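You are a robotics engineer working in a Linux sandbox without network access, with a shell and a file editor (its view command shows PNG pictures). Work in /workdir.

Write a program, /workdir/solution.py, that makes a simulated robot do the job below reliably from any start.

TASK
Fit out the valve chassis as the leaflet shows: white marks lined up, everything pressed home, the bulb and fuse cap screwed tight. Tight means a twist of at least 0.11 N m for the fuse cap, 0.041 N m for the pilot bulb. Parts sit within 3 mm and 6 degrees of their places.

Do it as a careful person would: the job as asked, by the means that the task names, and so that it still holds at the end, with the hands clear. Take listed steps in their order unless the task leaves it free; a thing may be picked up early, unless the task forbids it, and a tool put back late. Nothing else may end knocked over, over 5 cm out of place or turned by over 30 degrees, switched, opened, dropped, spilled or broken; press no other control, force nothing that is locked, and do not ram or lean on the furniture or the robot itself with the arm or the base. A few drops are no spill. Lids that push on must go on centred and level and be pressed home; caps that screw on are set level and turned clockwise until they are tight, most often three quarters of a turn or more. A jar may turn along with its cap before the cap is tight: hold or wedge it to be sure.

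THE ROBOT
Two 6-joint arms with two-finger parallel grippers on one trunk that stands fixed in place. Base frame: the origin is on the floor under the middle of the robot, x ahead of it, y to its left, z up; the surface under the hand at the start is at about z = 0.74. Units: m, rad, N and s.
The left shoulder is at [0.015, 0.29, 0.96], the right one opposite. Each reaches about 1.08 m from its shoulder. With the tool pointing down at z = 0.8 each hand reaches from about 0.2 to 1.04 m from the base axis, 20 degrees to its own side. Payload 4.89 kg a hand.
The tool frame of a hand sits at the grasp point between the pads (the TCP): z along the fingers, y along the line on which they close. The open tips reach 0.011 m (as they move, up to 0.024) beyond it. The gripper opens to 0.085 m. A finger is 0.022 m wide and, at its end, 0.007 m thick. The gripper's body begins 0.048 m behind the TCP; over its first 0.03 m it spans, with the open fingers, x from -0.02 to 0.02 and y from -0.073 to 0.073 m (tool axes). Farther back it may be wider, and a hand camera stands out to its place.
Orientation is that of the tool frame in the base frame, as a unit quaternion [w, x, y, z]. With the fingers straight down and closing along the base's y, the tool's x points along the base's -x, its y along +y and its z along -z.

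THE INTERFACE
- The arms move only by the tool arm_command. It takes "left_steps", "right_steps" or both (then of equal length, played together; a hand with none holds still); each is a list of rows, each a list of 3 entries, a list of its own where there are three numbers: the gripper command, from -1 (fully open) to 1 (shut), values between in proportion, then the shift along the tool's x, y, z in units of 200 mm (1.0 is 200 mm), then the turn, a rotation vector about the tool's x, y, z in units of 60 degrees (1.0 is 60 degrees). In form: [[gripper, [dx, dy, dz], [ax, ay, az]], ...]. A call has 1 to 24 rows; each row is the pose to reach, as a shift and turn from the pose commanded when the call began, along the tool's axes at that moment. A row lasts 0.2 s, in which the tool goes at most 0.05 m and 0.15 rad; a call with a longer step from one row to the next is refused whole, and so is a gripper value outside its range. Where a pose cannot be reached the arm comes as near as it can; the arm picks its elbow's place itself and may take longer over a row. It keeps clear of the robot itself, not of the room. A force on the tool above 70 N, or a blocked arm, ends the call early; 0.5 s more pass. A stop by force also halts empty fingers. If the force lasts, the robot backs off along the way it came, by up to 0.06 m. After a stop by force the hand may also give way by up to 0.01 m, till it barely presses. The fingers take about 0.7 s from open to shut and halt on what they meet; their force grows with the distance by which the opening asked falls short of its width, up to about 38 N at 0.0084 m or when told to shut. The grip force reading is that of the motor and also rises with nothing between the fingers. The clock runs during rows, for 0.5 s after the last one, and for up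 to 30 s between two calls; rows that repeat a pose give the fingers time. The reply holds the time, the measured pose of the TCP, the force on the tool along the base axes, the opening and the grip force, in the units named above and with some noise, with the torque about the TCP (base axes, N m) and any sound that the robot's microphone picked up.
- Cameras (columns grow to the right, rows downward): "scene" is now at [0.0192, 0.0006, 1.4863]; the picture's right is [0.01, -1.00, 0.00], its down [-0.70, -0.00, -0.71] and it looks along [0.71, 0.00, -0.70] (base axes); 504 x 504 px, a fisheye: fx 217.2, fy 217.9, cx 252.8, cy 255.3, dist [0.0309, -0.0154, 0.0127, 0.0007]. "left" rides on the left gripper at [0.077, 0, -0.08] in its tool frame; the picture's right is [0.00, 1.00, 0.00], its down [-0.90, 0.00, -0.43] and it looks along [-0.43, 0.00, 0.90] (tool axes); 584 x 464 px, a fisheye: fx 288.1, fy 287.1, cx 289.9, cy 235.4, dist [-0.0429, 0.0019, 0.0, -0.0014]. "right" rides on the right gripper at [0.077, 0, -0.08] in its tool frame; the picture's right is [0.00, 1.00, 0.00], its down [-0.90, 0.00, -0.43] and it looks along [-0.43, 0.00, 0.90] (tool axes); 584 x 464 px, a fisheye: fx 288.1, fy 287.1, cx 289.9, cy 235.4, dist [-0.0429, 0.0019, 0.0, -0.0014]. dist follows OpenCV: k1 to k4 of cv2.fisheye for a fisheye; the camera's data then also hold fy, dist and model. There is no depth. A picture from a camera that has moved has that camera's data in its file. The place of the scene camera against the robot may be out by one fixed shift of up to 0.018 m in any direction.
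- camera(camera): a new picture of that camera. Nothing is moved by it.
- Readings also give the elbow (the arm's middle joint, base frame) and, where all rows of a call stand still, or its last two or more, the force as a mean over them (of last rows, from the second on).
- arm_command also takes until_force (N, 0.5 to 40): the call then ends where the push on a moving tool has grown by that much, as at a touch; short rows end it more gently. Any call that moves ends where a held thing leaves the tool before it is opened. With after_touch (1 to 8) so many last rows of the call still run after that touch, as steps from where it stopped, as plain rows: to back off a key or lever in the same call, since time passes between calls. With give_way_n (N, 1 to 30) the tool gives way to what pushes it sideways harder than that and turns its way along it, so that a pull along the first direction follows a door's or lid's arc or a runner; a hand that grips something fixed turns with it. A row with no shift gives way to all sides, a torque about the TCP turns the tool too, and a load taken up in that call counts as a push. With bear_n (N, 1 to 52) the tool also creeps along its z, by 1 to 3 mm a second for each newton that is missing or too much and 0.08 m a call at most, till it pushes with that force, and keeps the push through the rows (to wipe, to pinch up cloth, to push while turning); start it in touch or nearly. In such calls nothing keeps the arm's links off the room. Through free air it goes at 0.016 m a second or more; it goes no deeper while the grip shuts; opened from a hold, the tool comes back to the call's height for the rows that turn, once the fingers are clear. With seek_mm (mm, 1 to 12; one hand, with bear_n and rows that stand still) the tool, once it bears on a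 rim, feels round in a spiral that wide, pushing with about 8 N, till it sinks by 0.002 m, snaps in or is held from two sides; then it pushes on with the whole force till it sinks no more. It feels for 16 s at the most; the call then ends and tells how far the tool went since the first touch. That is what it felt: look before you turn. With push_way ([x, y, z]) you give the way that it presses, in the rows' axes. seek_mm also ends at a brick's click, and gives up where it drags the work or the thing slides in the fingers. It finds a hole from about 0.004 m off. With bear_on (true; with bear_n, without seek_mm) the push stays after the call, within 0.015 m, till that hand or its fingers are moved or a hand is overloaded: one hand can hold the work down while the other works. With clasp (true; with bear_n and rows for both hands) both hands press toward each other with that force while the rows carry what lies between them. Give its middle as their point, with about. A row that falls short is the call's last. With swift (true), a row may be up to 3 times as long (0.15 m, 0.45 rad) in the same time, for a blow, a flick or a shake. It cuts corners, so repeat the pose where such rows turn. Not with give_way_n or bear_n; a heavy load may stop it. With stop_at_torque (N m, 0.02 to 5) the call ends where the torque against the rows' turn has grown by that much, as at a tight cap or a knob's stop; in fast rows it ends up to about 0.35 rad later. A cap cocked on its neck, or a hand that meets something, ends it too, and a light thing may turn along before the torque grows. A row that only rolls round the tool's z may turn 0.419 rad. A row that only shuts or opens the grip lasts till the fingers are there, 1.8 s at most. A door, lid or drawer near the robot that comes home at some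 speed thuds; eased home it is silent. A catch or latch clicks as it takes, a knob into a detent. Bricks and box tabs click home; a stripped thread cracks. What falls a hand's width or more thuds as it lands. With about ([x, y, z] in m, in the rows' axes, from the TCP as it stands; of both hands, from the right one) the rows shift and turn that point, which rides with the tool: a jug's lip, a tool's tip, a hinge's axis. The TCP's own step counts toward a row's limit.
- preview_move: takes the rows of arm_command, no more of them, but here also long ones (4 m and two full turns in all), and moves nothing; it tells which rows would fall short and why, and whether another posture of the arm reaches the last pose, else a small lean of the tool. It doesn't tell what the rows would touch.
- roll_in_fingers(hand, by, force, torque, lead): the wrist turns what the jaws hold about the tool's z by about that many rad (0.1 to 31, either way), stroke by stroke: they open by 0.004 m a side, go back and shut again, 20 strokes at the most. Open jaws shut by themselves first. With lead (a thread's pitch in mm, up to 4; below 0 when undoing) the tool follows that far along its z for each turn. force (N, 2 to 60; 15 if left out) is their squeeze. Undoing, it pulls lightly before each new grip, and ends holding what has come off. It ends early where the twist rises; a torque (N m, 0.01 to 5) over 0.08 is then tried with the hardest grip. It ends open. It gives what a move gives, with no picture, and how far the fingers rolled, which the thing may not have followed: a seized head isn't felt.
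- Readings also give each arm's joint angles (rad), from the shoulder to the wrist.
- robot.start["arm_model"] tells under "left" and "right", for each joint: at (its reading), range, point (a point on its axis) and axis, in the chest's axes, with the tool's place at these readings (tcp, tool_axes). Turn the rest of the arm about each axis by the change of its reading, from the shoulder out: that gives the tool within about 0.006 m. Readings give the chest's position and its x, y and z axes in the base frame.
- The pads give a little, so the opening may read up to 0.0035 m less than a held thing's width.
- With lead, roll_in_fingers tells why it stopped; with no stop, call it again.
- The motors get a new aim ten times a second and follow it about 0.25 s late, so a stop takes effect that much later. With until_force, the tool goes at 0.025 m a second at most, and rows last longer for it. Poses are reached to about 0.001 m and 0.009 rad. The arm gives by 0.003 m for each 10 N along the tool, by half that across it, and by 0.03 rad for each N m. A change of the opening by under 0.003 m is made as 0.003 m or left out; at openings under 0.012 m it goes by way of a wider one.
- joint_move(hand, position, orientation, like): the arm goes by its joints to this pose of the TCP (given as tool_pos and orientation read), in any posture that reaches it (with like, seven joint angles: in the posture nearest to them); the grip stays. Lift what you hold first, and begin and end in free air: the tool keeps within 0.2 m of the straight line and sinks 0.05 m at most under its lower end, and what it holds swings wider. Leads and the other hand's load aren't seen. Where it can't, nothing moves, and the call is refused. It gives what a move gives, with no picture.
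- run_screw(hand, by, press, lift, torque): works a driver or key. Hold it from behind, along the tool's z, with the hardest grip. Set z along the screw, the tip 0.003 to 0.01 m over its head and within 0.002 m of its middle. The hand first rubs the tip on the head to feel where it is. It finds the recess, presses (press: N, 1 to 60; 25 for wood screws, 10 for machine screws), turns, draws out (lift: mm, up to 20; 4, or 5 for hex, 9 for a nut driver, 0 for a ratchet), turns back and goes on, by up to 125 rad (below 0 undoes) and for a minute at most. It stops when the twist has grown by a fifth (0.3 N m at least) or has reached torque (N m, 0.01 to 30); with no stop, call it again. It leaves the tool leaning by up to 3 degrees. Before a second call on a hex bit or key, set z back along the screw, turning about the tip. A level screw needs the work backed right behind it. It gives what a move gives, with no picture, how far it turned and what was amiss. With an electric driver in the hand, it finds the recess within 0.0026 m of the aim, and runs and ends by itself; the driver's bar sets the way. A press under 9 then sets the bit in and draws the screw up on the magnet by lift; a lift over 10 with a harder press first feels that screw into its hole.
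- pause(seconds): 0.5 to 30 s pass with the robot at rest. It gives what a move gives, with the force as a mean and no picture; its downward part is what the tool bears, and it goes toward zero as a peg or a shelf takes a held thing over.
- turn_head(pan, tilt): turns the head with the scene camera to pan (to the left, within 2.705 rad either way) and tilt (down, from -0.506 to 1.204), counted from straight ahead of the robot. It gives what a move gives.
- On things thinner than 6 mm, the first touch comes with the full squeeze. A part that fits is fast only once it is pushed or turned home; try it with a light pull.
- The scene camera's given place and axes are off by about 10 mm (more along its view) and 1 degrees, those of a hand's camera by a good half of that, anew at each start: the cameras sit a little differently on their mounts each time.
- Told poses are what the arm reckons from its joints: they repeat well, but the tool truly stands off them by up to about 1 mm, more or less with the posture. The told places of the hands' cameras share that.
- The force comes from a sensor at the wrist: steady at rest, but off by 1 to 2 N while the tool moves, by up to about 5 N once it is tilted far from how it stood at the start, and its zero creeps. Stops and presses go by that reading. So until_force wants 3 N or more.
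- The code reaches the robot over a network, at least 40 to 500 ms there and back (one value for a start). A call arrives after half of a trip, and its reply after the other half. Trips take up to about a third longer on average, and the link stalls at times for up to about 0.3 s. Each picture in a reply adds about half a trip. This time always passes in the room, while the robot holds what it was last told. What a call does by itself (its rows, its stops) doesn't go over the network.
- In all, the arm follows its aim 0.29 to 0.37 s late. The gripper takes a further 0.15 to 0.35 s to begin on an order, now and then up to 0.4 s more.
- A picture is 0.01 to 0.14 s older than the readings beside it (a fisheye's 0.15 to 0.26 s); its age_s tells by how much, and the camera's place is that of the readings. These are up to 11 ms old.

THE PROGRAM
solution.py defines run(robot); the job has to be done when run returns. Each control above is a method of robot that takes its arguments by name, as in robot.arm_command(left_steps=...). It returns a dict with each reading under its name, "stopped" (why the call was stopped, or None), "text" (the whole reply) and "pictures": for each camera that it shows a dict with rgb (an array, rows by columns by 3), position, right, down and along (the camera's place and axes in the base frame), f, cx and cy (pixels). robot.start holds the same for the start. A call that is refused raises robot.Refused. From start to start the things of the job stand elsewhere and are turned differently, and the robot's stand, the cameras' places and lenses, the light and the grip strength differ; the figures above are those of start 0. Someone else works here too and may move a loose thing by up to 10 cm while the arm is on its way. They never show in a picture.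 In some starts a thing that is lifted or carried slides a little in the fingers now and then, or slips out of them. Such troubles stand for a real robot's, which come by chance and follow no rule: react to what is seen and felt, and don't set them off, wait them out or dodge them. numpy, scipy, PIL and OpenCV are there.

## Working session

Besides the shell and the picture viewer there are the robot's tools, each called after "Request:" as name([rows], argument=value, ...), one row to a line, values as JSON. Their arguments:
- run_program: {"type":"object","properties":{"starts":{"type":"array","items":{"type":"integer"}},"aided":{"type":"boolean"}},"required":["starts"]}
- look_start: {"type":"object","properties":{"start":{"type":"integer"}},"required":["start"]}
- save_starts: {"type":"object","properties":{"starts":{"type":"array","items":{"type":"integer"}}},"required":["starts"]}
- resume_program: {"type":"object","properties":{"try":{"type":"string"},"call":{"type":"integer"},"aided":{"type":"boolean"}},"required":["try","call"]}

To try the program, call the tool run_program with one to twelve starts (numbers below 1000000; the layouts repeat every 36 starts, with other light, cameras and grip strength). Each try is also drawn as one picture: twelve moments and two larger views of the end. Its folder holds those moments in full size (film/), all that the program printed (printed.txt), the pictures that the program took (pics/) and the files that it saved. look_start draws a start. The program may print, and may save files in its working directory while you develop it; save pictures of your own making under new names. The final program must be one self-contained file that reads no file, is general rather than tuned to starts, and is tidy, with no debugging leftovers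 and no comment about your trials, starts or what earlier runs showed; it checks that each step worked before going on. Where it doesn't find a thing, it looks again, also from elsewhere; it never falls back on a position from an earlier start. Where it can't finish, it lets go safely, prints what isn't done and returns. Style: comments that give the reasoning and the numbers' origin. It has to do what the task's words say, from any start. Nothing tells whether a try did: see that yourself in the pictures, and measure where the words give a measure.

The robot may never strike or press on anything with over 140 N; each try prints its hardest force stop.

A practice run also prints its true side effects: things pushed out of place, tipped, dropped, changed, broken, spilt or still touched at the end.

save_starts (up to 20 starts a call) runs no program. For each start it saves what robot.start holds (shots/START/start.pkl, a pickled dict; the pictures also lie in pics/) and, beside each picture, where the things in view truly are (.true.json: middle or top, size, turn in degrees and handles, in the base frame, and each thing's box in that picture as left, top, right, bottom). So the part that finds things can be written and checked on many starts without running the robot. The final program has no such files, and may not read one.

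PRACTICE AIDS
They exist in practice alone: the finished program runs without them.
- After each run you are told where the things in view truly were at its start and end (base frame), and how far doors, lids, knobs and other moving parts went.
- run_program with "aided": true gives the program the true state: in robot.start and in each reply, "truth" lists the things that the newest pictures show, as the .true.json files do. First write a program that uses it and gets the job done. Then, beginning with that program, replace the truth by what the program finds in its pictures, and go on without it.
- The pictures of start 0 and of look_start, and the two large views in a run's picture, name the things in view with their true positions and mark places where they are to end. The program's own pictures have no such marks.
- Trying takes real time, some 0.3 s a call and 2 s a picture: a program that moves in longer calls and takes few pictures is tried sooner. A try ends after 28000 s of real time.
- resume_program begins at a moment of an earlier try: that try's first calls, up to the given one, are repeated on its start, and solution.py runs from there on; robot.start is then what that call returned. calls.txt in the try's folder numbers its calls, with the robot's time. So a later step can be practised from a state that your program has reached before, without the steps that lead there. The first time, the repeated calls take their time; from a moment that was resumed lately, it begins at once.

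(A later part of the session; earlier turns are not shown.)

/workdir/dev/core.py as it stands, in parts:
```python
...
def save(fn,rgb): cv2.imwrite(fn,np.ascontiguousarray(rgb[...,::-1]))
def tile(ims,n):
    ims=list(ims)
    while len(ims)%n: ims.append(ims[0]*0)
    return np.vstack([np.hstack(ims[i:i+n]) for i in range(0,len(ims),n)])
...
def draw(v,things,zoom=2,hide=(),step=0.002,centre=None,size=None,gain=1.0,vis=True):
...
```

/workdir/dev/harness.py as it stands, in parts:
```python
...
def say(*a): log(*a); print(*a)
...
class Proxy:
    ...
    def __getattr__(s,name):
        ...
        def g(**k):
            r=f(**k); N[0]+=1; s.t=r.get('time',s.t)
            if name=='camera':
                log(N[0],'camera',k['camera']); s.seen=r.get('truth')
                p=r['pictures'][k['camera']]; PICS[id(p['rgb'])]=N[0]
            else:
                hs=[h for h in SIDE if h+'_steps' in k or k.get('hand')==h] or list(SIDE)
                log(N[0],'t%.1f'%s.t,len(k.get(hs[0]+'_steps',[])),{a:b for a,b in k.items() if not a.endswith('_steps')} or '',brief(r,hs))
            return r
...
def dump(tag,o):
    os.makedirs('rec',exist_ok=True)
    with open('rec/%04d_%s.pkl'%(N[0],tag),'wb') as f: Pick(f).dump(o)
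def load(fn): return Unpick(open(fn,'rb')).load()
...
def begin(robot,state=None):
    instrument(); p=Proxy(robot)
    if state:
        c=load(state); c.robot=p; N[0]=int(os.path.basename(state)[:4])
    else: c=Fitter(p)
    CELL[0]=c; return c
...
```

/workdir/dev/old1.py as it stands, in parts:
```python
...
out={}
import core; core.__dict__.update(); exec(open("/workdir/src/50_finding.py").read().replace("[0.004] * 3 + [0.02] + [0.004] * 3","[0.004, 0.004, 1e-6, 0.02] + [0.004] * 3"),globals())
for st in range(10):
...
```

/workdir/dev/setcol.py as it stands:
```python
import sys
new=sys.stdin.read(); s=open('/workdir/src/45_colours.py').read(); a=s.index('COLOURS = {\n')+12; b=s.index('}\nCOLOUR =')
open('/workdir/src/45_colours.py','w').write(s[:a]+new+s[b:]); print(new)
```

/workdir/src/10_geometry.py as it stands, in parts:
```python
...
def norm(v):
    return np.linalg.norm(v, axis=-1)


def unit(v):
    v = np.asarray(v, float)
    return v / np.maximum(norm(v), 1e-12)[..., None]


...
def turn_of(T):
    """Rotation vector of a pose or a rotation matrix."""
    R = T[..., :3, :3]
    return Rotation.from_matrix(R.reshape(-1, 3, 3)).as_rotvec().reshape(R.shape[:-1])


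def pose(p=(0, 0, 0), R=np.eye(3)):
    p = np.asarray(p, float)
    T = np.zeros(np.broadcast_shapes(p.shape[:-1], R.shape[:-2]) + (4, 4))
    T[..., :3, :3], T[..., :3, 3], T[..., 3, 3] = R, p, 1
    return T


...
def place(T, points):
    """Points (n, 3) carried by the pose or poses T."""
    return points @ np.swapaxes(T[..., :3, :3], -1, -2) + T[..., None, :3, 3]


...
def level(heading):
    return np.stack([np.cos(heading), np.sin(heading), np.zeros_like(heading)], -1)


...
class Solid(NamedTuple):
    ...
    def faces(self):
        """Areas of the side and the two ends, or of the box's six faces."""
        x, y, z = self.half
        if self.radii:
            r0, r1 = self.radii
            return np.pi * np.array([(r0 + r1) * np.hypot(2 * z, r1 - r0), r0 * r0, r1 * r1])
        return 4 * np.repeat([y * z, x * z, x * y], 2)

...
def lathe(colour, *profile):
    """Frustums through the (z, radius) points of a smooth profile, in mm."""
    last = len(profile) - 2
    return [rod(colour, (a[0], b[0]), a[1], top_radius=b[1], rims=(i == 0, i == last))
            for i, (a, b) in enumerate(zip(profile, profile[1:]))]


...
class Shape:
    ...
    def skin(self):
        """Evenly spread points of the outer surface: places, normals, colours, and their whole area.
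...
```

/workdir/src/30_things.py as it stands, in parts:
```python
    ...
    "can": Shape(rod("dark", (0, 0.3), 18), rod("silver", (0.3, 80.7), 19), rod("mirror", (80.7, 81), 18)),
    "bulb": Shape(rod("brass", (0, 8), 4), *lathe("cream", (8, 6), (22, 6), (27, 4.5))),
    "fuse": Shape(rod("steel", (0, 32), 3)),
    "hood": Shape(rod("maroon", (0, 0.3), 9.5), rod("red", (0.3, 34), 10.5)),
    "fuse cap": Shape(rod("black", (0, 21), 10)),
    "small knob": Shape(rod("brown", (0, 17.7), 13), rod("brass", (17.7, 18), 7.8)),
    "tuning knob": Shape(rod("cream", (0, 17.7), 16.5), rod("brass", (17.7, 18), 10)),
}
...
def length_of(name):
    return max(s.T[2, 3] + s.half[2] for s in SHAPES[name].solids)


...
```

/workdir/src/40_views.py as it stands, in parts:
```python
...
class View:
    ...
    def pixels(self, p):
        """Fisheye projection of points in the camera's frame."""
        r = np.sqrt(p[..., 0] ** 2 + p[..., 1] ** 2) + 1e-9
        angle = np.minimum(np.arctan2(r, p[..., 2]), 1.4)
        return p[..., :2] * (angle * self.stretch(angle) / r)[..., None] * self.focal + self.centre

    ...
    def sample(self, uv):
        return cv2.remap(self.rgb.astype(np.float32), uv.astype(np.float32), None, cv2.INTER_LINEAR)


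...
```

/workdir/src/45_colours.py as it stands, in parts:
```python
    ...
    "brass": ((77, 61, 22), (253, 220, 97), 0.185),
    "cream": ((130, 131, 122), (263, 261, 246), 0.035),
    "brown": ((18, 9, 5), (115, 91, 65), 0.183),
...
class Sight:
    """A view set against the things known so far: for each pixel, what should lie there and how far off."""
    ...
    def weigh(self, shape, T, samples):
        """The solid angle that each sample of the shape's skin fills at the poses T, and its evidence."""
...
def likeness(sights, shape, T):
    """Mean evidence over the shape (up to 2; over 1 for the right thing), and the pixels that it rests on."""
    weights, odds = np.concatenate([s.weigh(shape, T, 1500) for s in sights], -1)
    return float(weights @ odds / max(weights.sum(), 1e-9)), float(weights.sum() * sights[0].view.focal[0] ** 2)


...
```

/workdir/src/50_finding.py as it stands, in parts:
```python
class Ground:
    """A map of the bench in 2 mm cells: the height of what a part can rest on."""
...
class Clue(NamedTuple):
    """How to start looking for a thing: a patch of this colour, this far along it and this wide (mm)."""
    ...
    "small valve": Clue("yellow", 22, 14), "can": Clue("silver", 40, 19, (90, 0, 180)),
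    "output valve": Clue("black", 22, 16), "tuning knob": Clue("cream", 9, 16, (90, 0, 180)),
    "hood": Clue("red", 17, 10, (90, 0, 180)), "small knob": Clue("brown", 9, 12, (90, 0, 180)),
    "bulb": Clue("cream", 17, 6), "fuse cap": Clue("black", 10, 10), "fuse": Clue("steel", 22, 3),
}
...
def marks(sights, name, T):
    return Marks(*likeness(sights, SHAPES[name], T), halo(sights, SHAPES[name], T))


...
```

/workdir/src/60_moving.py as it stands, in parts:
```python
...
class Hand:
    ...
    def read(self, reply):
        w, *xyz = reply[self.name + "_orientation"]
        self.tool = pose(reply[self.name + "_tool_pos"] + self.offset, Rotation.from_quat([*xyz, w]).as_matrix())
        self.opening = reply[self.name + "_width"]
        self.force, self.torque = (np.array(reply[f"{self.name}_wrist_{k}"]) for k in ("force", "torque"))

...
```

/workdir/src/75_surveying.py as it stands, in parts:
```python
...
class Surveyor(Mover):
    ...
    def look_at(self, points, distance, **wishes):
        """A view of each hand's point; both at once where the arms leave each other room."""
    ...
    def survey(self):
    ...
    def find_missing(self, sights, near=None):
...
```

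View /workdir/tmp/a.png

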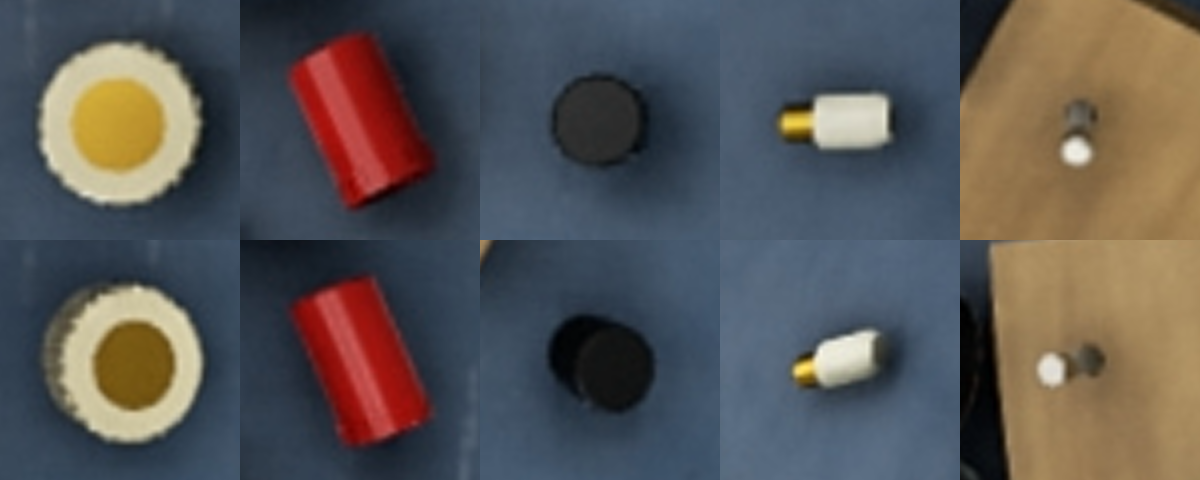

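```bash
cd /workdir; python3 - <<'E'
import re
def sub(f,a,b):
    s=open(f).read(); assert a in s,(f,a); open(f,'w').write(s.replace(a,b))
f='src/30_things.py'
sub(f,'''    "bulb": Shape(rod("brass", (0, 8), 4), *lathe("cream", (8, 6), (22, 6), (27, 4.5))),''','''    "bulb": Shape(rod("brass", (0, 8), 4), *lathe("opal", (8, 6), (24, 6), (27, 4.5))),''')
sub(f,'''    "hood": Shape(rod("maroon", (0, 0.3), 9.5), rod("red", (0.3, 34), 10.5)),''','''    "hood": Shape(rod("maroon", (0, 0.3), 8.5), rod("lacquer", (0.3, 3), 10.5), rod("lacquer", (3, 34), 10)),''')
sub(f,'''    "small knob": Shape(rod("brown", (0, 17.7), 13), rod("brass", (17.7, 18), 7.8)),
    "tuning knob": Shape(rod("cream", (0, 17.7), 16.5), rod("brass", (17.7, 18), 10)),''','''    "small knob": Shape(rod("dark", (0, 0.2), 3.2), rod("brown", (0.2, 17.8), 12.5), rod("brass", (17.8, 18), 7.3)),
    "tuning knob": Shape(rod("dark", (0, 0.2), 3.2), rod("ivory", (0.2, 17.8), 16.7), rod("brass", (17.8, 18), 9.8)),''')
f='src/45_colours.py'
sub(f,'''    "cream": ((130, 131, 122), (263, 261, 246), 0.035),''','''    "opal": ((130, 131, 122), (263, 261, 246), 0.05),
    "ivory": ((110, 102, 82), (250, 240, 200), 0.06),
    "lacquer": ((104, 8, 9), (230, 60, 60), 0.198),''')
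f='src/50_finding.py'
sub(f,'"tuning knob": Clue("cream"','"tuning knob": Clue("ivory"'); sub(f,'"bulb": Clue("cream"','"bulb": Clue("opal"'); sub(f,'"hood": Clue("red"','"hood": Clue("lacquer"')
f='dev/harness.py'
sub(f,"s.seen=r.get('truth')\n","s.seen=r.get('truth')\n                for x in s.seen or []: s.truth[x['name'],tuple(x['centre'])]=x\n")
E
cat > solution.py <<'E'
import sys; sys.path.insert(0,'/workdir/dev')
from harness import *
def run(robot):
    c=begin(robot); c.survey(); dump('state',c); close=[]
    small=[x for x in c.robot.truth.values() if max(x['size'])<0.036]
    for x in small:
        p=np.array(x['centre']); h=c.hands[int(p[1]<c.chassis.T[1,3])]
        try: close+=[(x,v) for v in c.look_at({h:p},0.16,side=unit(Z+level(RANDOM.uniform(0,7))*0.4),things=[t for t in c.things if norm(t.middle-p)>0.012])]
        except Trouble as e: say(e)
    dump('close',(close,list(c.robot.truth.values())))
    say(c.robot.t,len(c.robot.truth),list((c.wanted-Counter(p.name for p in c.loose)).elements()))
E
python3 dev/vsurvey.py runs/014_start5 runs/014_start4
```

```text
014_start5 6s 18 ['small valve'] cca 1.6/-1.2 e0 p-1|cco 1.5/-2.0 e2 p-2|cco 1.3/-1.7 e3 p-1|rre 1.2/-1.7 e1 p1|sva 1.3/-1.6 e0 p-0|sva 1.4/-0.2 e2 p-2|cca 1.7/-1.2 e2 p0|cca 1.6/-1.1 e1 p-0|cca 1.5/-0.9 e2 p-0|ova 1.4/-1.5 e4 p0|ova 1.3/-1.7 e2 p1|tkn 0.5/-1.1|hho 1.9/-2.2|skn 1.5/-1.5|skn 1.3/-2.5|bbu 1.5/-2.5 e1 p-7|fca 1.7/-2.4 e1 p0|ffu 1.8/-2.5 e1 p0
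014_start4 6s 19 [] cca 1.5/-1.6 e1 p-1|cco 1.4/-1.8 e2 p-14|cco 1.5/-2.1 e4 p-2|rre 1.2/-2.0 e1 p1|sva 1.4/-1.7 e1 p0|sva 1.2/-1.7 e2 p-0|sva 1.2/-1.2 e5 p0|cca 1.8/-1.5 e1 p0|cca 1.4/-1.5 e2 p-0|cca 1.1/-2.1 e0 p-0|ova 1.4/-0.8 e5 p0|ova 1.2/-1.6 e1 p0|tkn 0.5/-0.6|hho 1.8/-2.4|skn 1.5/-1.8|skn 1.2/-2.5|bbu 1.6/-2.4 e1 p1|fca 1.5/-2.0 e1 p0|ffu 1.7/0.4 e94 p89
```

Request:
run_program(starts=[0,1,2,3,4,5,6,7,8,9], aided=true)

```text
start 0: the program ran to its end; ended at 102 s after 59 calls; force stops 0; side effects: none; picture: runs/015_start0/film.png
truly, at the start (base frame, m): valve chassis middle [0.783, -0.07, 0.787], turned -90.0 degrees; long fuse middle [0.707, -0.318, 0.76], turned -90.0 degrees; rectifier valve middle [0.944, 0.36, 0.758], turned 177.0 degrees; smoothing capacitor middle [0.656, 0.335, 0.755], turned 133.0 degrees; output valve middle [0.624, 0.24, 0.755], turned 124.0 degrees; output valve middle [0.926, -0.069, 0.755], turned 142.0 degrees; small valve middle [0.761, 0.385, 0.754], turned -72.0 degrees; small valve middle [0.623, 0.14, 0.754], turned -70.0 degrees; small valve middle [0.617, 0.042, 0.754], turned 48.0 degrees; coil module middle [0.925, 0.229, 0.756], turned 70.0 degrees; coil module middle [0.932, 0.096, 0.756], turned 123.0 degrees; screening can middle [0.644, -0.154, 0.759], turned -68.0 degrees; screening can middle [0.65, -0.355, 0.759], turned 72.0 degrees; screening can middle [0.709, -0.439, 0.775], turned -14.0 degrees; pilot bulb middle [0.756, -0.265, 0.746], turned -2.0 degrees; fuse cap middle [0.926, -0.123, 0.75], turned -156.0 degrees
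truly, at the end (base frame, m): valve chassis middle [0.783, -0.07, 0.787], turned -90.0 degrees; long fuse middle [0.707, -0.318, 0.76], turned -90.0 degrees; rectifier valve middle [0.944, 0.36, 0.758], turned 177.0 degrees; smoothing capacitor middle [0.656, 0.335, 0.755], turned 133.0 degrees; output valve middle [0.624, 0.24, 0.755], turned 124.0 degrees; output valve middle [0.926, -0.069, 0.755], turned 142.0 degrees; small valve middle [0.761, 0.385, 0.754], turned -72.0 degrees; small valve middle [0.623, 0.14, 0.754], turned -70.0 degrees; small valve middle [0.617, 0.042, 0.754], turned 48.0 degrees; coil module middle [0.925, 0.229, 0.756], turned 70.0 degrees; coil module middle [0.932, 0.096, 0.756], turned 123.0 degrees; screening can middle [0.644, -0.154, 0.759], turned -68.0 degrees; screening can middle [0.65, -0.355, 0.759], turned 72.0 degrees; screening can middle [0.709, -0.439, 0.775], turned -14.0 degrees; pilot bulb middle [0.756, -0.265, 0.746], turned -2.0 degrees; fuse cap middle [0.926, -0.123, 0.75], turned -156.0 degrees
101.3 17 []

start 1: the program ran to its end; ended at 99 s after 61 calls; force stops 0; side effects: none; picture: runs/015_start1/film.png
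truly, at the start (base frame, m): valve chassis middle [0.831, -0.121, 0.787], turned -90.0 degrees; long fuse middle [0.757, -0.368, 0.76], turned -90.0 degrees; rectifier valve middle [0.916, 0.363, 0.758], turned 86.0 degrees; smoothing capacitor middle [0.779, 0.342, 0.756], turned 142.0 degrees; output valve middle [0.65, 0.199, 0.755], turned -85.0 degrees; output valve middle [0.982, -0.117, 0.755], turned 122.0 degrees; small valve middle [0.658, 0.275, 0.754], turned 2.0 degrees; small valve middle [0.656, -0.1, 0.754], turned -73.0 degrees; small valve middle [0.948, 0.144, 0.754], turned -96.0 degrees; coil module middle [0.969, 0.25, 0.756], turned -109.0 degrees; coil module middle [0.988, 0.067, 0.756], turned -112.0 degrees; screening can middle [0.863, -0.514, 0.775], turned -125.0 degrees; screening can middle [0.771, -0.551, 0.759], turned -177.0 degrees; screening can middle [0.988, -0.477, 0.759], turned 33.0 degrees; pilot bulb middle [0.787, -0.321, 0.746], turned 169.0 degrees; fuse cap middle [0.917, -0.578, 0.75], turned -117.0 degrees
truly, at the end (base frame, m): valve chassis middle [0.831, -0.121, 0.787], turned -90.0 degrees; rectifier valve middle [0.916, 0.363, 0.758], turned 86.0 degrees; smoothing capacitor middle [0.779, 0.342, 0.756], turned 142.0 degrees; output valve middle [0.65, 0.199, 0.755], turned -85.0 degrees; output valve middle [0.982, -0.117, 0.755], turned 122.0 degrees; small valve middle [0.658, 0.275, 0.754], turned 2.0 degrees; small valve middle [0.656, -0.1, 0.754], turned -73.0 degrees; small valve middle [0.948, 0.144, 0.754], turned -96.0 degrees; coil module middle [0.969, 0.25, 0.756], turned -109.0 degrees; coil module middle [0.988, 0.067, 0.756], turned -112.0 degrees; screening can middle [0.863, -0.514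, 0.775], turned -125.0 degrees; screening can middle [0.771, -0.551, 0.759], turned -177.0 degrees; screening can middle [0.988, -0.477, 0.759], turned 33.0 degrees; pilot bulb middle [0.787, -0.321, 0.746], turned 169.0 degrees; fuse cap middle [0.917, -0.578, 0.75], turned -117.0 degrees; bulb hood middle [0.778, -0.417, 0.766], turned 86.0 degrees
98.2 18 []

start 2: the program ran to its end; ended at 87 s after 59 calls; force stops 0; side effects: none; picture: runs/015_start2/film.png
truly, at the start (base frame, m): valve chassis middle [0.783, -0.02, 0.787], turned -90.0 degrees; long fuse middle [0.707, -0.268, 0.76], turned -90.0 degrees; rectifier valve middle [0.958, 0.03, 0.758], turned -68.0 degrees; smoothing capacitor middle [0.627, 0.135, 0.756], turned -163.0 degrees; output valve middle [0.649, 0.426, 0.755], turned 112.0 degrees; output valve middle [0.819, 0.464, 0.755], turned 14.0 degrees; small valve middle [0.949, 0.141, 0.754], turned 31.0 degrees; small valve middle [0.61, -0.046, 0.754], turned -150.0 degrees; small valve middle [0.625, 0.047, 0.754], turned 63.0 degrees; coil module middle [0.976, 0.37, 0.756], turned 46.0 degrees; coil module middle [0.612, 0.271, 0.756], turned -83.0 degrees; screening can middle [0.641, -0.331, 0.766], turned 129.0 degrees; screening can middle [0.678, -0.478, 0.759], turned -57.0 degrees; screening can middle [0.782, -0.232, 0.774], turned 82.0 degrees; pilot bulb middle [0.655, -0.195, 0.746], turned 170.0 degrees; fuse cap middle [0.693, -0.398, 0.766], turned 143.0 degrees
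truly, at the end (base frame, m): valve chassis middle [0.783, -0.02, 0.787], turned -90.0 degrees; long fuse middle [0.707, -0.268, 0.76], turned -90.0 degrees; rectifier valve middle [0.958, 0.03, 0.758], turned -68.0 degrees; smoothing capacitor middle [0.627, 0.135, 0.756], turned -163.0 degrees; output valve middle [0.649, 0.426, 0.755], turned 112.0 degrees; output valve middle [0.819, 0.464, 0.755], turned 14.0 degrees; small valve middle [0.949, 0.141, 0.754], turned 31.0 degrees; small valve middle [0.61, -0.046, 0.754], turned -150.0 degrees; small valve middle [0.625, 0.047, 0.754], turned 63.0 degrees; coil module middle [0.976, 0.37, 0.756], turned 46.0 degrees; coil module middle [0.612, 0.271, 0.756], turned -83.0 degrees; screening can middle [0.641, -0.331, 0.766], turned 129.0 degrees; screening can middle [0.678, -0.478, 0.759], turned -57.0 degrees; screening can middle [0.782, -0.232, 0.774], turned 82.0 degrees; pilot bulb middle [0.655, -0.195, 0.746], turned 170.0 degrees; fuse cap middle [0.693, -0.398, 0.766], turned 143.0 degrees
86.4 17 []

start 3: the program ran to its end; ended at 110 s after 72 calls; force stops 0; side effects: none; picture: runs/015_start3/film.png
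truly, at the start (base frame, m): valve chassis middle [0.68, 0.024, 0.787], turned 180.0 degrees; long fuse middle [0.624, -0.218, 0.76], turned -89.0 degrees; rectifier valve middle [0.867, 0.276, 0.759], turned -89.0 degrees; smoothing capacitor middle [0.553, 0.196, 0.756], turned -29.0 degrees; output valve middle [0.576, 0.514, 0.755], turned -175.0 degrees; output valve middle [0.879, 0.482, 0.755], turned -131.0 degrees; small valve middle [0.67, 0.183, 0.754], turned 177.0 degrees; small valve middle [0.767, 0.526, 0.754], turned 135.0 degrees; small valve middle [0.801, 0.172, 0.754], turned 55.0 degrees; coil module middle [0.566, 0.402, 0.756], turned 67.0 degrees; coil module middle [0.93, 0.359, 0.756], turned 130.0 degrees; screening can middle [0.521, -0.315, 0.759], turned -27.0 degrees; screening can middle [0.916, -0.289, 0.759], turned -30.0 degrees; screening can middle [0.532, -0.245, 0.758], turned -62.0 degrees; pilot bulb middle [0.963, -0.212, 0.746], turned -9.0 degrees; fuse cap middle [0.637, -0.335, 0.766], turned 25.0 degrees
truly, at the end (base frame, m): valve chassis middle [0.68, 0.024, 0.787], turned 180.0 degrees; long fuse middle [0.624, -0.218, 0.76], turned -89.0 degrees; rectifier valve middle [0.867, 0.276, 0.759], turned -89.0 degrees; smoothing capacitor middle [0.553, 0.196, 0.756], turned -29.0 degrees; output valve middle [0.576, 0.514, 0.755], turned -175.0 degrees; output valve middle [0.879, 0.482, 0.755], turned -131.0 degrees; small valve middle [0.67, 0.183, 0.754], turned 177.0 degrees; small valve middle [0.767, 0.526, 0.754], turned 135.0 degrees; small valve middle [0.801, 0.172, 0.754], turned 55.0 degrees; coil module middle [0.566, 0.402, 0.756], turned 67.0 degrees; coil module middle [0.93, 0.359, 0.756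], turned 130.0 degrees; screening can middle [0.521, -0.315, 0.759], turned -27.0 degrees; screening can middle [0.916, -0.289, 0.759], turned -30.0 degrees; screening can middle [0.532, -0.245, 0.758], turned -62.0 degrees; pilot bulb middle [0.963, -0.212, 0.746], turned -9.0 degrees; fuse cap middle [0.638, -0.336, 0.766], turned 32.0 degrees
109.7 20 []

start 4: the program ran to its end; ended at 115 s after 61 calls; force stops 0; side effects: none; picture: runs/015_start4/film.png
truly, at the start (base frame, m): valve chassis middle [0.683, -0.07, 0.787], turned -90.0 degrees; long fuse middle [0.59, -0.307, 0.76], turned -88.0 degrees; rectifier valve middle [0.835, 0.097, 0.758], turned 56.0 degrees; smoothing capacitor middle [0.56, 0.304, 0.756], turned 11.0 degrees; output valve middle [0.852, 0.287, 0.755], turned -128.0 degrees; output valve middle [0.525, 0.232, 0.755], turned 52.0 degrees; small valve middle [0.644, 0.407, 0.754], turned 48.0 degrees; small valve middle [0.841, -0.069, 0.754], turned 122.0 degrees; small valve middle [0.535, 0.054, 0.754], turned 11.0 degrees; coil module middle [0.74, 0.37, 0.76], turned 82.0 degrees; coil module middle [0.552, 0.41, 0.756], turned 95.0 degrees; screening can middle [0.604, -0.365, 0.775], turned 166.0 degrees; screening can middle [0.824, -0.281, 0.759], turned 135.0 degrees; screening can middle [0.802, -0.417, 0.759], turned 103.0 degrees; pilot bulb middle [0.721, -0.57, 0.746], turned 100.0 degrees; fuse cap middle [0.536, -0.082, 0.75], turned 161.0 degrees
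truly, at the end (base frame, m): valve chassis middle [0.683, -0.07, 0.787], turned -90.0 degrees; long fuse middle [0.59, -0.307, 0.76], turned -88.0 degrees; rectifier valve middle [0.835, 0.097, 0.758], turned 56.0 degrees; smoothing capacitor middle [0.56, 0.304, 0.756], turned 11.0 degrees; output valve middle [0.852, 0.287, 0.755], turned -128.0 degrees; output valve middle [0.525, 0.232, 0.755], turned 52.0 degrees; small valve middle [0.644, 0.407, 0.754], turned 48.0 degrees; small valve middle [0.841, -0.069, 0.754], turned 122.0 degrees; small valve middle [0.535, 0.054, 0.754], turned 11.0 degrees; coil module middle [0.74, 0.37, 0.76], turned 82.0 degrees; coil module middle [0.552, 0.41, 0.756], turned 95.0 degrees; screening can middle [0.604, -0.365, 0.775], turned 166.0 degrees; screening can middle [0.824, -0.281, 0.759], turned 135.0 degrees; screening can middle [0.802, -0.417, 0.759], turned 103.0 degrees; fuse cap middle [0.536, -0.082, 0.75], turned 161.0 degrees; bulb hood middle [0.494, -0.358, 0.75], turned -44.0 degrees
113.8 19 []

start 5: the program ran to its end; ended at 84 s after 58 calls; force stops 0; side effects: none; picture: runs/015_start5/film.png
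truly, at the start (base frame, m): valve chassis middle [0.733, 0.03, 0.787], turned -90.0 degrees; long fuse middle [0.649, -0.226, 0.76], turned -87.0 degrees; rectifier valve middle [0.889, 0.461, 0.758], turned 53.0 degrees; smoothing capacitor middle [0.884, 0.061, 0.756], turned 99.0 degrees; output valve middle [0.569, 0.296, 0.755], turned 15.0 degrees; output valve middle [0.896, 0.238, 0.755], turned 11.0 degrees; small valve middle [0.719, 0.222, 0.754], turned -93.0 degrees; small valve middle [0.77, 0.495, 0.754], turned 68.0 degrees; small valve middle [0.667, 0.222, 0.771], turned -84.0 degrees; coil module middle [0.562, 0.108, 0.756], turned -59.0 degrees; coil module middle [0.859, 0.365, 0.756], turned 52.0 degrees; screening can middle [0.599, -0.099, 0.759], turned 113.0 degrees; screening can middle [0.568, -0.22, 0.759], turned 81.0 degrees; screening can middle [0.575, -0.288, 0.758], turned 136.0 degrees; pilot bulb middle [0.584, -0.435, 0.746], turned -147.0 degrees; fuse cap middle [0.854, -0.369, 0.75], turned 61.0 degrees
truly, at the end (base frame, m): valve chassis middle [0.733, 0.03, 0.787], turned -90.0 degrees; long fuse middle [0.649, -0.226, 0.76], turned -87.0 degrees; rectifier valve middle [0.889, 0.461, 0.758], turned 53.0 degrees; smoothing capacitor middle [0.884, 0.061, 0.756], turned 99.0 degrees; output valve middle [0.569, 0.296, 0.755], turned 15.0 degrees; output valve middle [0.896, 0.238, 0.755], turned 11.0 degrees; small valve middle [0.719, 0.222, 0.754], turned -93.0 degrees; small valve middle [0.77, 0.495, 0.754], turned 68.0 degrees; small valve middle [0.667, 0.222, 0.771], turned -84.0 degrees; coil module middle [0.562, 0.108, 0.756], turned -59.0 degrees; coil module middle [0.859, 0.365, 0.756], turned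 52.0 degrees; screening can middle [0.599, -0.099, 0.759], turned 113.0 degrees; screening can middle [0.568, -0.22, 0.759], turned 81.0 degrees; screening can middle [0.575, -0.288, 0.758], turned 136.0 degrees; pilot bulb middle [0.584, -0.435, 0.746], turned -147.0 degrees; fuse cap middle [0.854, -0.369, 0.75], turned 61.0 degrees
83.8 18 ['small valve', 'tuning knob']

start 6: the program ran to its end; ended at 99 s after 59 calls; force stops 0; side effects: none; picture: runs/015_start6/film.png
truly, at the start (base frame, m): valve chassis middle [0.748, -0.007, 0.787], turned -105.0 degrees; long fuse middle [0.706, -0.272, 0.76], turned -90.0 degrees; rectifier valve middle [0.767, 0.432, 0.758], turned -144.0 degrees; smoothing capacitor middle [0.956, 0.384, 0.756], turned -58.0 degrees; output valve middle [0.622, 0.263, 0.755], turned -161.0 degrees; output valve middle [1.008, 0.108, 0.755], turned -75.0 degrees; small valve middle [0.612, 0.363, 0.754], turned -64.0 degrees; small valve middle [0.873, 0.456, 0.754], turned 90.0 degrees; small valve middle [0.653, 0.304, 0.754], turned 9.0 degrees; coil module middle [0.681, 0.477, 0.756], turned 84.0 degrees; coil module middle [1.046, 0.217, 0.756], turned -49.0 degrees; screening can middle [0.874, -0.336, 0.772], turned -45.0 degrees; screening can middle [0.638, -0.238, 0.759], turned 85.0 degrees; screening can middle [0.774, -0.492, 0.759], turned -167.0 degrees; pilot bulb middle [0.763, -0.224, 0.746], turned 0.0 degrees; fuse cap middle [0.917, -0.291, 0.75], turned -29.0 degrees
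truly, at the end (base frame, m): valve chassis middle [0.748, -0.007, 0.787], turned -105.0 degrees; rectifier valve middle [0.767, 0.432, 0.758], turned -144.0 degrees; smoothing capacitor middle [0.956, 0.384, 0.756], turned -58.0 degrees; output valve middle [0.622, 0.263, 0.755], turned -161.0 degrees; output valve middle [1.008, 0.108, 0.755], turned -75.0 degrees; small valve middle [0.612, 0.363, 0.754], turned -64.0 degrees; small valve middle [0.873, 0.456, 0.754], turned 90.0 degrees; small valve middle [0.653, 0.304, 0.754], turned 9.0 degrees; coil module middle [0.681, 0.477, 0.756], turned 84.0 degrees; coil module middle [1.046, 0.217, 0.756], turned -49.0 degrees; screening can middle [0.874, -0.336, 0.772], turned -45.0 degrees; screening can middle [0.638, -0.238, 0.759], turned 85.0 degrees; screening can middle [0.774, -0.492, 0.759], turned -167.0 degrees; fuse cap middle [0.917, -0.291, 0.75], turned -29.0 degrees; bulb hood middle [0.737, -0.475, 0.75], turned -5.0 degrees; small knob middle [0.791, -0.315, 0.765], turned 175.0 degrees
98.2 18 ['tuning knob']

start 7: the program ran to its end; ended at 97 s after 58 calls; force stops 0; side effects: none; picture: runs/015_start7/film.png
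truly, at the start (base frame, m): valve chassis middle [0.733, -0.12, 0.787], turned -90.0 degrees; long fuse middle [0.693, -0.343, 0.76], turned -96.0 degrees; rectifier valve middle [0.889, -0.027, 0.758], turned 149.0 degrees; smoothing capacitor middle [0.94, 0.259, 0.756], turned -97.0 degrees; output valve middle [0.859, 0.157, 0.755], turned -49.0 degrees; output valve middle [0.579, 0.197, 0.755], turned -128.0 degrees; small valve middle [0.711, 0.374, 0.754], turned 130.0 degrees; small valve middle [0.647, 0.322, 0.754], turned 86.0 degrees; small valve middle [0.574, -0.083, 0.754], turned 167.0 degrees; coil module middle [0.918, 0.332, 0.756], turned 25.0 degrees; coil module middle [0.582, 0.109, 0.756], turned -139.0 degrees; screening can middle [0.752, -0.466, 0.775], turned 29.0 degrees; screening can middle [0.881, -0.396, 0.758], turned 149.0 degrees; screening can middle [0.924, -0.492, 0.759], turned 180.0 degrees; pilot bulb middle [0.56, -0.34, 0.746], turned -93.0 degrees; fuse cap middle [0.586, -0.468, 0.75], turned 96.0 degrees
truly, at the end (base frame, m): valve chassis middle [0.733, -0.12, 0.787], turned -90.0 degrees; long fuse middle [0.693, -0.343, 0.76], turned -96.0 degrees; rectifier valve middle [0.889, -0.027, 0.758], turned 149.0 degrees; smoothing capacitor middle [0.94, 0.259, 0.756], turned -97.0 degrees; output valve middle [0.859, 0.157, 0.755], turned -49.0 degrees; output valve middle [0.579, 0.197, 0.755], turned -128.0 degrees; small valve middle [0.711, 0.374, 0.754], turned 130.0 degrees; small valve middle [0.647, 0.322, 0.754], turned 86.0 degrees; small valve middle [0.574, -0.083, 0.754], turned 167.0 degrees; coil module middle [0.918, 0.332, 0.756], turned 25.0 degrees; coil module middle [0.582, 0.109, 0.756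], turned -139.0 degrees; screening can middle [0.752, -0.466, 0.775], turned 29.0 degrees; screening can middle [0.881, -0.396, 0.758], turned 149.0 degrees; screening can middle [0.924, -0.492, 0.759], turned 180.0 degrees; pilot bulb middle [0.56, -0.34, 0.746], turned -93.0 degrees; fuse cap middle [0.586, -0.468, 0.75], turned 96.0 degrees
96.7 17 ['tuning knob']

start 8: the program ran to its end; ended at 98 s after 59 calls; force stops 0; side effects: none; picture: runs/015_start8/film.png
truly, at the start (base frame, m): valve chassis middle [0.66, -0.067, 0.787], turned -100.0 degrees; long fuse middle [0.589, -0.32, 0.76], turned -103.0 degrees; rectifier valve middle [0.78, 0.275, 0.758], turned -87.0 degrees; smoothing capacitor middle [0.485, 0.177, 0.756], turned 9.0 degrees; output valve middle [0.774, 0.181, 0.755], turned -58.0 degrees; output valve middle [0.485, -0.038, 0.755], turned 56.0 degrees; small valve middle [0.638, 0.373, 0.754], turned -11.0 degrees; small valve middle [0.465, 0.281, 0.754], turned -99.0 degrees; small valve middle [0.746, 0.376, 0.754], turned -124.0 degrees; coil module middle [0.517, 0.369, 0.756], turned -1.0 degrees; coil module middle [0.477, 0.091, 0.756], turned 10.0 degrees; screening can middle [0.608, -0.529, 0.758], turned -139.0 degrees; screening can middle [0.567, -0.486, 0.771], turned -92.0 degrees; screening can middle [0.424, -0.456, 0.759], turned 23.0 degrees; pilot bulb middle [0.435, -0.305, 0.746], turned 51.0 degrees; fuse cap middle [0.73, -0.481, 0.75], turned -170.0 degrees
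truly, at the end (base frame, m): valve chassis middle [0.66, -0.067, 0.787], turned -100.0 degrees; long fuse middle [0.589, -0.32, 0.76], turned -103.0 degrees; rectifier valve middle [0.78, 0.275, 0.758], turned -87.0 degrees; smoothing capacitor middle [0.485, 0.177, 0.756], turned 9.0 degrees; output valve middle [0.774, 0.181, 0.755], turned -58.0 degrees; output valve middle [0.485, -0.038, 0.755], turned 56.0 degrees; small valve middle [0.638, 0.373, 0.754], turned -11.0 degrees; small valve middle [0.465, 0.281, 0.754], turned -99.0 degrees; small valve middle [0.746, 0.376, 0.754], turned -124.0 degrees; coil module middle [0.517, 0.369, 0.756], turned -1.0 degrees; coil module middle [0.477, 0.091, 0.756], turned 10.0 degrees; screening can middle [0.608, -0.529, 0.758], turned -139.0 degrees; screening can middle [0.567, -0.486, 0.771], turned -92.0 degrees; screening can middle [0.424, -0.456, 0.759], turned 23.0 degrees; bulb hood middle [0.653, -0.314, 0.766], turned 82.0 degrees; small knob middle [0.488, -0.352, 0.749], turned -74.0 degrees
97.9 18 ['can', 'tuning knob']

start 9: the program ran to its end; ended at 111 s after 58 calls; force stops 0; side effects: none; picture: runs/015_start9/film.png
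truly, at the start (base frame, m): valve chassis middle [0.783, -0.12, 0.787], turned -90.0 degrees; long fuse middle [0.707, -0.368, 0.76], turned -90.0 degrees; rectifier valve middle [0.625, 0.156, 0.758], turned 16.0 degrees; smoothing capacitor middle [0.706, 0.309, 0.756], turned -67.0 degrees; output valve middle [0.988, 0.179, 0.755], turned 170.0 degrees; output valve middle [0.886, 0.096, 0.755], turned -27.0 degrees; small valve middle [0.957, 0.312, 0.754], turned -36.0 degrees; small valve middle [0.811, 0.333, 0.754], turned 27.0 degrees; small valve middle [0.622, 0.051, 0.754], turned -154.0 degrees; coil module middle [0.617, 0.337, 0.756], turned 58.0 degrees; coil module middle [0.823, 0.073, 0.773], turned -5.0 degrees; screening can middle [0.82, -0.487, 0.775], turned -145.0 degrees; screening can middle [0.662, -0.568, 0.759], turned -89.0 degrees; screening can middle [0.646, -0.332, 0.759], turned -85.0 degrees; pilot bulb middle [0.909, -0.32, 0.746], turned 22.0 degrees; fuse cap middle [0.832, -0.563, 0.75], turned 161.0 degrees
truly, at the end (base frame, m): valve chassis middle [0.783, -0.12, 0.787], turned -90.0 degrees; long fuse middle [0.707, -0.368, 0.76], turned -90.0 degrees; rectifier valve middle [0.625, 0.156, 0.758], turned 16.0 degrees; smoothing capacitor middle [0.706, 0.309, 0.756], turned -67.0 degrees; output valve middle [0.988, 0.179, 0.755], turned 170.0 degrees; output valve middle [0.886, 0.096, 0.755], turned -27.0 degrees; small valve middle [0.957, 0.312, 0.754], turned -36.0 degrees; small valve middle [0.811, 0.333, 0.754], turned 27.0 degrees; small valve middle [0.622, 0.051, 0.754], turned -154.0 degrees; coil module middle [0.617, 0.337, 0.756], turned 58.0 degrees; coil module middle [0.823, 0.073, 0.773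], turned -5.0 degrees; screening can middle [0.82, -0.487, 0.775], turned -145.0 degrees; screening can middle [0.662, -0.568, 0.759], turned -89.0 degrees; screening can middle [0.646, -0.332, 0.759], turned -85.0 degrees; pilot bulb middle [0.909, -0.32, 0.746], turned 22.0 degrees; fuse cap middle [0.832, -0.563, 0.75], turned 161.0 degrees
110.7 17 []
```

```bash
cd /workdir
cat > dev/vsurvey.py <<'E'
import sys,glob; sys.path.insert(0,'/workdir/dev')
from harness import *
TN={"capacitor":"smoothing capacitor","coil":"coil module","rectifier":"rectifier valve","can":"screening can","hood":"bulb hood","bulb":"pilot bulb","fuse":"long fuse"}
def truth_of(run):
    out={}
    for f in glob.glob(f'shots/{int(run.split("start")[-1])%36}/pics/*.true.json'):
        t=json.load(open(f))
        for x in (t if isinstance(t,list) else t['things']): out[x['name'],tuple(x['centre'])]=x
    for f in glob.glob(run+'/rec/*close*'):
        for x in load(f)[1]: out[x['name'],tuple(x['centre'])]=x
    return list(out.values())
def redo(run):
    c,views=load(sorted(glob.glob(run+'/rec/*find_missing*'))[0]); c.ground=Ground(c.things); S=[Sight(v,c.things) for v in views]; log=[]
    f0=core.find_parts
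    def fp(sights,ground,name,count,*a,**k):
        before=[(s.depth.copy(),s.material.copy(),list(s.things)) for s in sights]; r=f0(sights,ground,name,count,*a,**k); after=[(s.depth,s.material,s.things) for s in sights]
        for s,b in zip(sights,before): s.depth,s.material,s.things=b
        for p in r: p.marks=marks(sorted((s for s in sights if s.faces(p.middle)),key=lambda s:norm(s.eye-p.middle))[:4],name,p.T)
        for s,b in zip(sights,after): s.depth,s.material,s.things=b
        return r
    core.find_parts=fp; t=time.time(); c.find_missing(S); core.find_parts=f0; return c,S,time.time()-t
def one(run):
    only=os.environ.get('K'); c,S,t=redo(run); truth=truth_of(run); o=[]; row=[]
    for p in c.loose:
        tt=[x for x in truth if x['name']==TN.get(p.name,p.name)]; e=''; bad=p.marks.worth<0.9; pitch=np.degrees(np.arccos(np.clip(p.T[2,2],-1,1)))
        if len(tt)>=c.wanted[p.name]:
            x=min(tt,key=lambda x:norm(x['centre']-p.middle)); d=norm(x['centre']-p.middle)*1000; e=' e%.0f p%.0f/%.0f'%(d,pitch,x['tilt']); bad|=d>5.5 or abs(pitch-x['tilt'])>6
        elif 'knob' in p.name or p.name=='hood': e=' p%.0f'%pitch; bad|=pitch>100
        if bad or os.environ.get('ALL'): o.append('%s %.1f/%.1f%s'%(p.name,p.marks.like,p.marks.around,e))
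        if (length_of(p.name)<0.04 and only=='small') or (only=='bad' and bad) or (only and p.name in only.split(',')) or not only:
            s=min((s for s in S if s.faces(p.middle) and likeness([s],p.shape,p.T)[1]>10),key=lambda s:norm(s.eye-p.middle)); z=2 if length_of(p.name)<0.04 else 1
            row.append(draw(s.view,[p],zoom=z,step=0.003,centre=p.middle,size=(110,110),gain=1.3))
    pickle.dump([(p.name,p.T,tuple(p.marks)) for p in c.loose],open(run+'/found.pkl','wb'))
    return '%s %.0fs %s %s'%(run[5:],t,list((c.wanted-Counter(p.name for p in c.loose)).elements()) or '',' | '.join(o)),row
if __name__=='__main__':
    import multiprocessing as mp
    with mp.Pool(2) as P: R=P.map(one,sys.argv[1:],1)
    for r in R: print(r[0])
    ims=sum([r[1] for r in R],[])
    if ims: save('tmp/a.png',tile(ims,int(os.environ.get('N',14))))
E
export OMP_NUM_THREADS=1 OPENBLAS_NUM_THREADS=1; K=small python3 dev/vsurvey.py runs/015_start*
```

```text
015_start0 6s ['tuning knob'] output valve 1.3/-0.9 e7 p91/91
015_start1 5s  tuning knob 0.7/-1.1 p83
015_start2 5s ['tuning knob'] can 1.3/-1.5 e3 p74/110 | can 1.0/-1.9 e5 p85/78 | fuse 1.6/-0.4 e98 p90/0
015_start3 6s  can 1.5/-0.5 e380 p90/90 | tuning knob 0.8/-1.4 p87 | small knob 1.2/-1.8 e3 p91/180 | fuse cap 1.5/-0.1 e340 p76/0
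015_start4 5s ['tuning knob'] coil 1.4/-1.8 e2 p82/96 | fuse 1.3/-1.4 e197 p108/0
015_start5 5s ['small valve', 'tuning knob'] 
015_start6 5s ['tuning knob'] 
015_start7 5s ['tuning knob'] 
015_start8 6s ['can', 'tuning knob'] can 1.3/0.3 e30 p0/90
015_start9 6s  coil 1.4/-0.9 e11 p0/36 | small knob 1.1/0.0 p0
```

View /workdir/tmp/a.png

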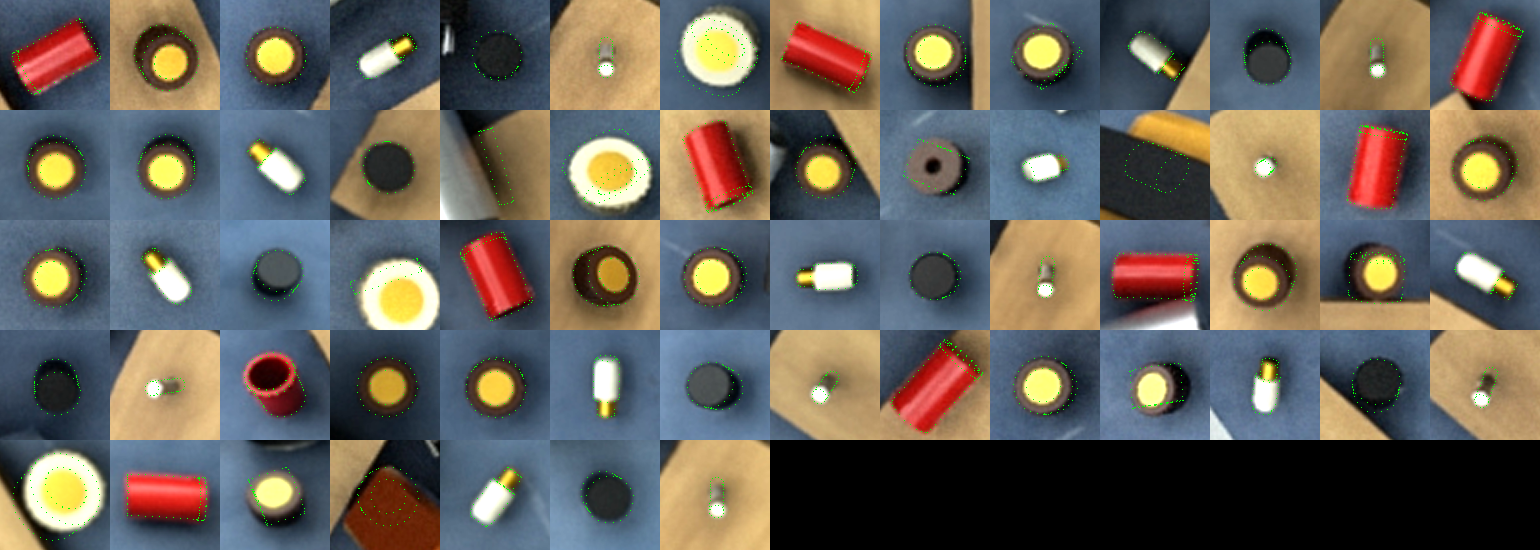

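```bash
cd /workdir; export OMP_NUM_THREADS=1 OPENBLAS_NUM_THREADS=1; python3 - <<'E'
import sys,glob; sys.path.insert(0,'dev')
from harness import *
from colfit import gather,fit
c,views=load(glob.glob('runs/015_start5/rec/*find_missing*')[0])
S=[Sight(v,c.things) for v in views]
T=pose([0.861,-0.228,0.74]); f=sorted((s for s in S if s.faces(T[:3,3])),key=lambda s:norm(s.eye-T[:3,3]))[:4]
print(marks(f,'tuning knob',T))
sh=SHAPES['tuning knob']
for s in f:
    w,o=s.weigh(sh,T,1500); col=sh.skin[2][:1500]; top=sh.skin[1][:1500,2]>0.9
    for k in np.unique(col):
        for t in (0,1):
            m=(col==k)&(top==t)
            if w[m].sum()>0:
                uv=s.view.pixels(place(inv(s.view.camera)@T,sh.skin[0][:1500][m&(w>0)])); print(list(COLOURS)[k],t,'%.0f %.2f'%(w[m].sum()*290**2,w[m]@o[m]/w[m].sum()),np.median(s.view.sample(uv[None])[0],0),end='; ')
    print()
for r in range(10):
    c,views=load(glob.glob('runs/015_start%d/rec/*find_missing*'%r)[0]); print(r,[(t.name,(t.T[:2,3]*1000).round(1).tolist(),round(np.degrees(turn_of(t.T)[2]),1)) for t in c.things[1:]])
E
grep -n "calibrate" runs/015_start3/log.txt | cut -c1-200
```

```text
Marks(like=1.8504226339112861, pixels=4365.808283247644, around=np.float64(-2.3504707680539587))
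dark 0 0 -2.50 [198.518 159.541  50.494]; brass 0 0 2.00 [196.562 167.543  82.484]; brass 1 414 1.97 [197.316 160.156  52.984]; ivory 0 41 1.98 [147.281 143.102 119.455]; ivory 1 796 1.89 [204.537 195.775 161.271]; 
dark 0 1 -2.50 [118.893  87.718  22.5  ]; brass 0 3 0.74 [146.594 123.719  71.094]; brass 1 347 1.98 [119.412  88.471  19.484]; ivory 0 187 1.89 [102.422  97.562  80.195]; ivory 1 669 1.90 [207.171 199.047 163.221]; 
dark 0 1 -1.66 [246.137 232.203 170.085]; brass 0 1 2.00 [246.006 223.469 127.82 ]; brass 1 273 2.00 [253.805 230.898  95.179]; ivory 0 261 1.33 [79.131 79.219 63.281]; ivory 1 515 1.90 [240.521 232.58  197.504]; 
dark 0 1 -1.36 [184.799 178.234 144.536]; brass 0 3 2.00 [187.609 160.266  80.761]; brass 1 212 2.00 [185.058 149.009  46.719]; ivory 0 287 1.47 [48.753 45.964 35.836]; ivory 1 411 1.83 [188.832 180.128 144.277]; 
0 [('chassis', [783.2, -70.1], np.float64(-90.0)), ('leaflet', [998.9, -132.6], np.float64(-4.6)), ('rack', [773.2, 239.6], np.float64(-0.0)), ('board', [772.8, -380.0], np.float64(0.0))]
1 [('chassis', [831.1, -120.9], np.float64(-89.5)), ('leaflet', [1055.1, -38.8], np.float64(0.8)), ('rack', [810.1, 177.6], np.float64(4.1)), ('board', [823.1, -429.0], np.float64(0.1))]
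2 [('chassis', [783.5, -20.2], np.float64(-90.0)), ('leaflet', [1044.7, -35.5], np.float64(-0.3)), ('rack', [773.6, 290.4], np.float64(0.1)), ('board', [773.3, -329.6], np.float64(-0.2))]
3 [('chassis', [617.8, 24.7], np.float64(179.8)), ('leaflet', [941.0, 12.0], np.float64(12.7)), ('rack', [723.0, 340.2], np.float64(-0.0)), ('board', [691.2, -278.1], np.float64(0.9))]
4 [('chassis', [683.4, -69.4], np.float64(-89.9)), ('leaflet', [912.6, 19.7], np.float64(-2.2)), ('rack', [673.4, 240.5], np.float64(0.0)), ('board', [659.0, -366.3], np.float64(91.8))]
5 [('chassis', [733.2, 30.0], np.float64(-90.0)), ('leaflet', [968.9, 47.7], np.float64(-1.8)), ('rack', [723.2, 340.2], np.float64(-0.0)), ('board', [717.7, -284.1], np.float64(2.8))]
6 [('chassis', [747.8, -6.8], np.float64(-105.0)), ('leaflet', [989.6, -134.4], np.float64(-6.4)), ('rack', [772.8, 290.0], np.float64(-0.0)), ('board', [771.8, -334.0], np.float64(89.6))]
7 [('chassis', [733.0, -119.7], np.float64(-90.0)), ('leaflet', [980.3, -98.5], np.float64(2.5)), ('rack', [723.1, 189.9], np.float64(-0.0)), ('board', [752.8, -410.7], np.float64(-5.6))]
8 [('chassis', [659.6, -66.7], np.float64(-99.6)), ('leaflet', [851.5, -25.2], np.float64(1.6)), ('rack', [622.7, 240.1], np.float64(0.0)), ('board', [639.1, -395.8], np.float64(76.9))]
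9 [('chassis', [782.5, -119.9], np.float64(-90.0)), ('leaflet', [972.5, -148.9], np.float64(4.3)), ('rack', [772.7, 189.8], np.float64(-0.0)), ('board', [772.8, -429.6], np.float64(0.1))]
21:# calibrate chassis[621.0, 11.9, 787.2] -> (<[76.1, 8.3, -71.8] z[-0.435, 0.014, 0.9]> <[618.0, 24.9, 740.1] z[0.0, 0.0, 1.0]> [0.56, 0.57, 0.57, 0.56, 0.58, 0.56]) cpu 1.8
38:# calibrate chassis[618.0, 24.9, 787.4] -> (<[76.5, 3.4, -91.5] z[-0.421, -0.001, 0.907]> <[617.5, 24.2, 740.2] z[0.0, 0.0, 1.0]> [0.58, 0.58, 0.56, 0.61, 0.57, 0.55]) cpu 1.8
55:# calibrate chassis[617.0, 23.8, 787.2] -> (<[76.7, 3.6, -91.2] z[-0.422, -0.002, 0.906]> <[617.5, 24.4, 739.7] z[0.0, 0.0, 1.0]> [0.57, 0.57, 0.56, 0.61, 0.58, 0.56]) cpu 1.8
```

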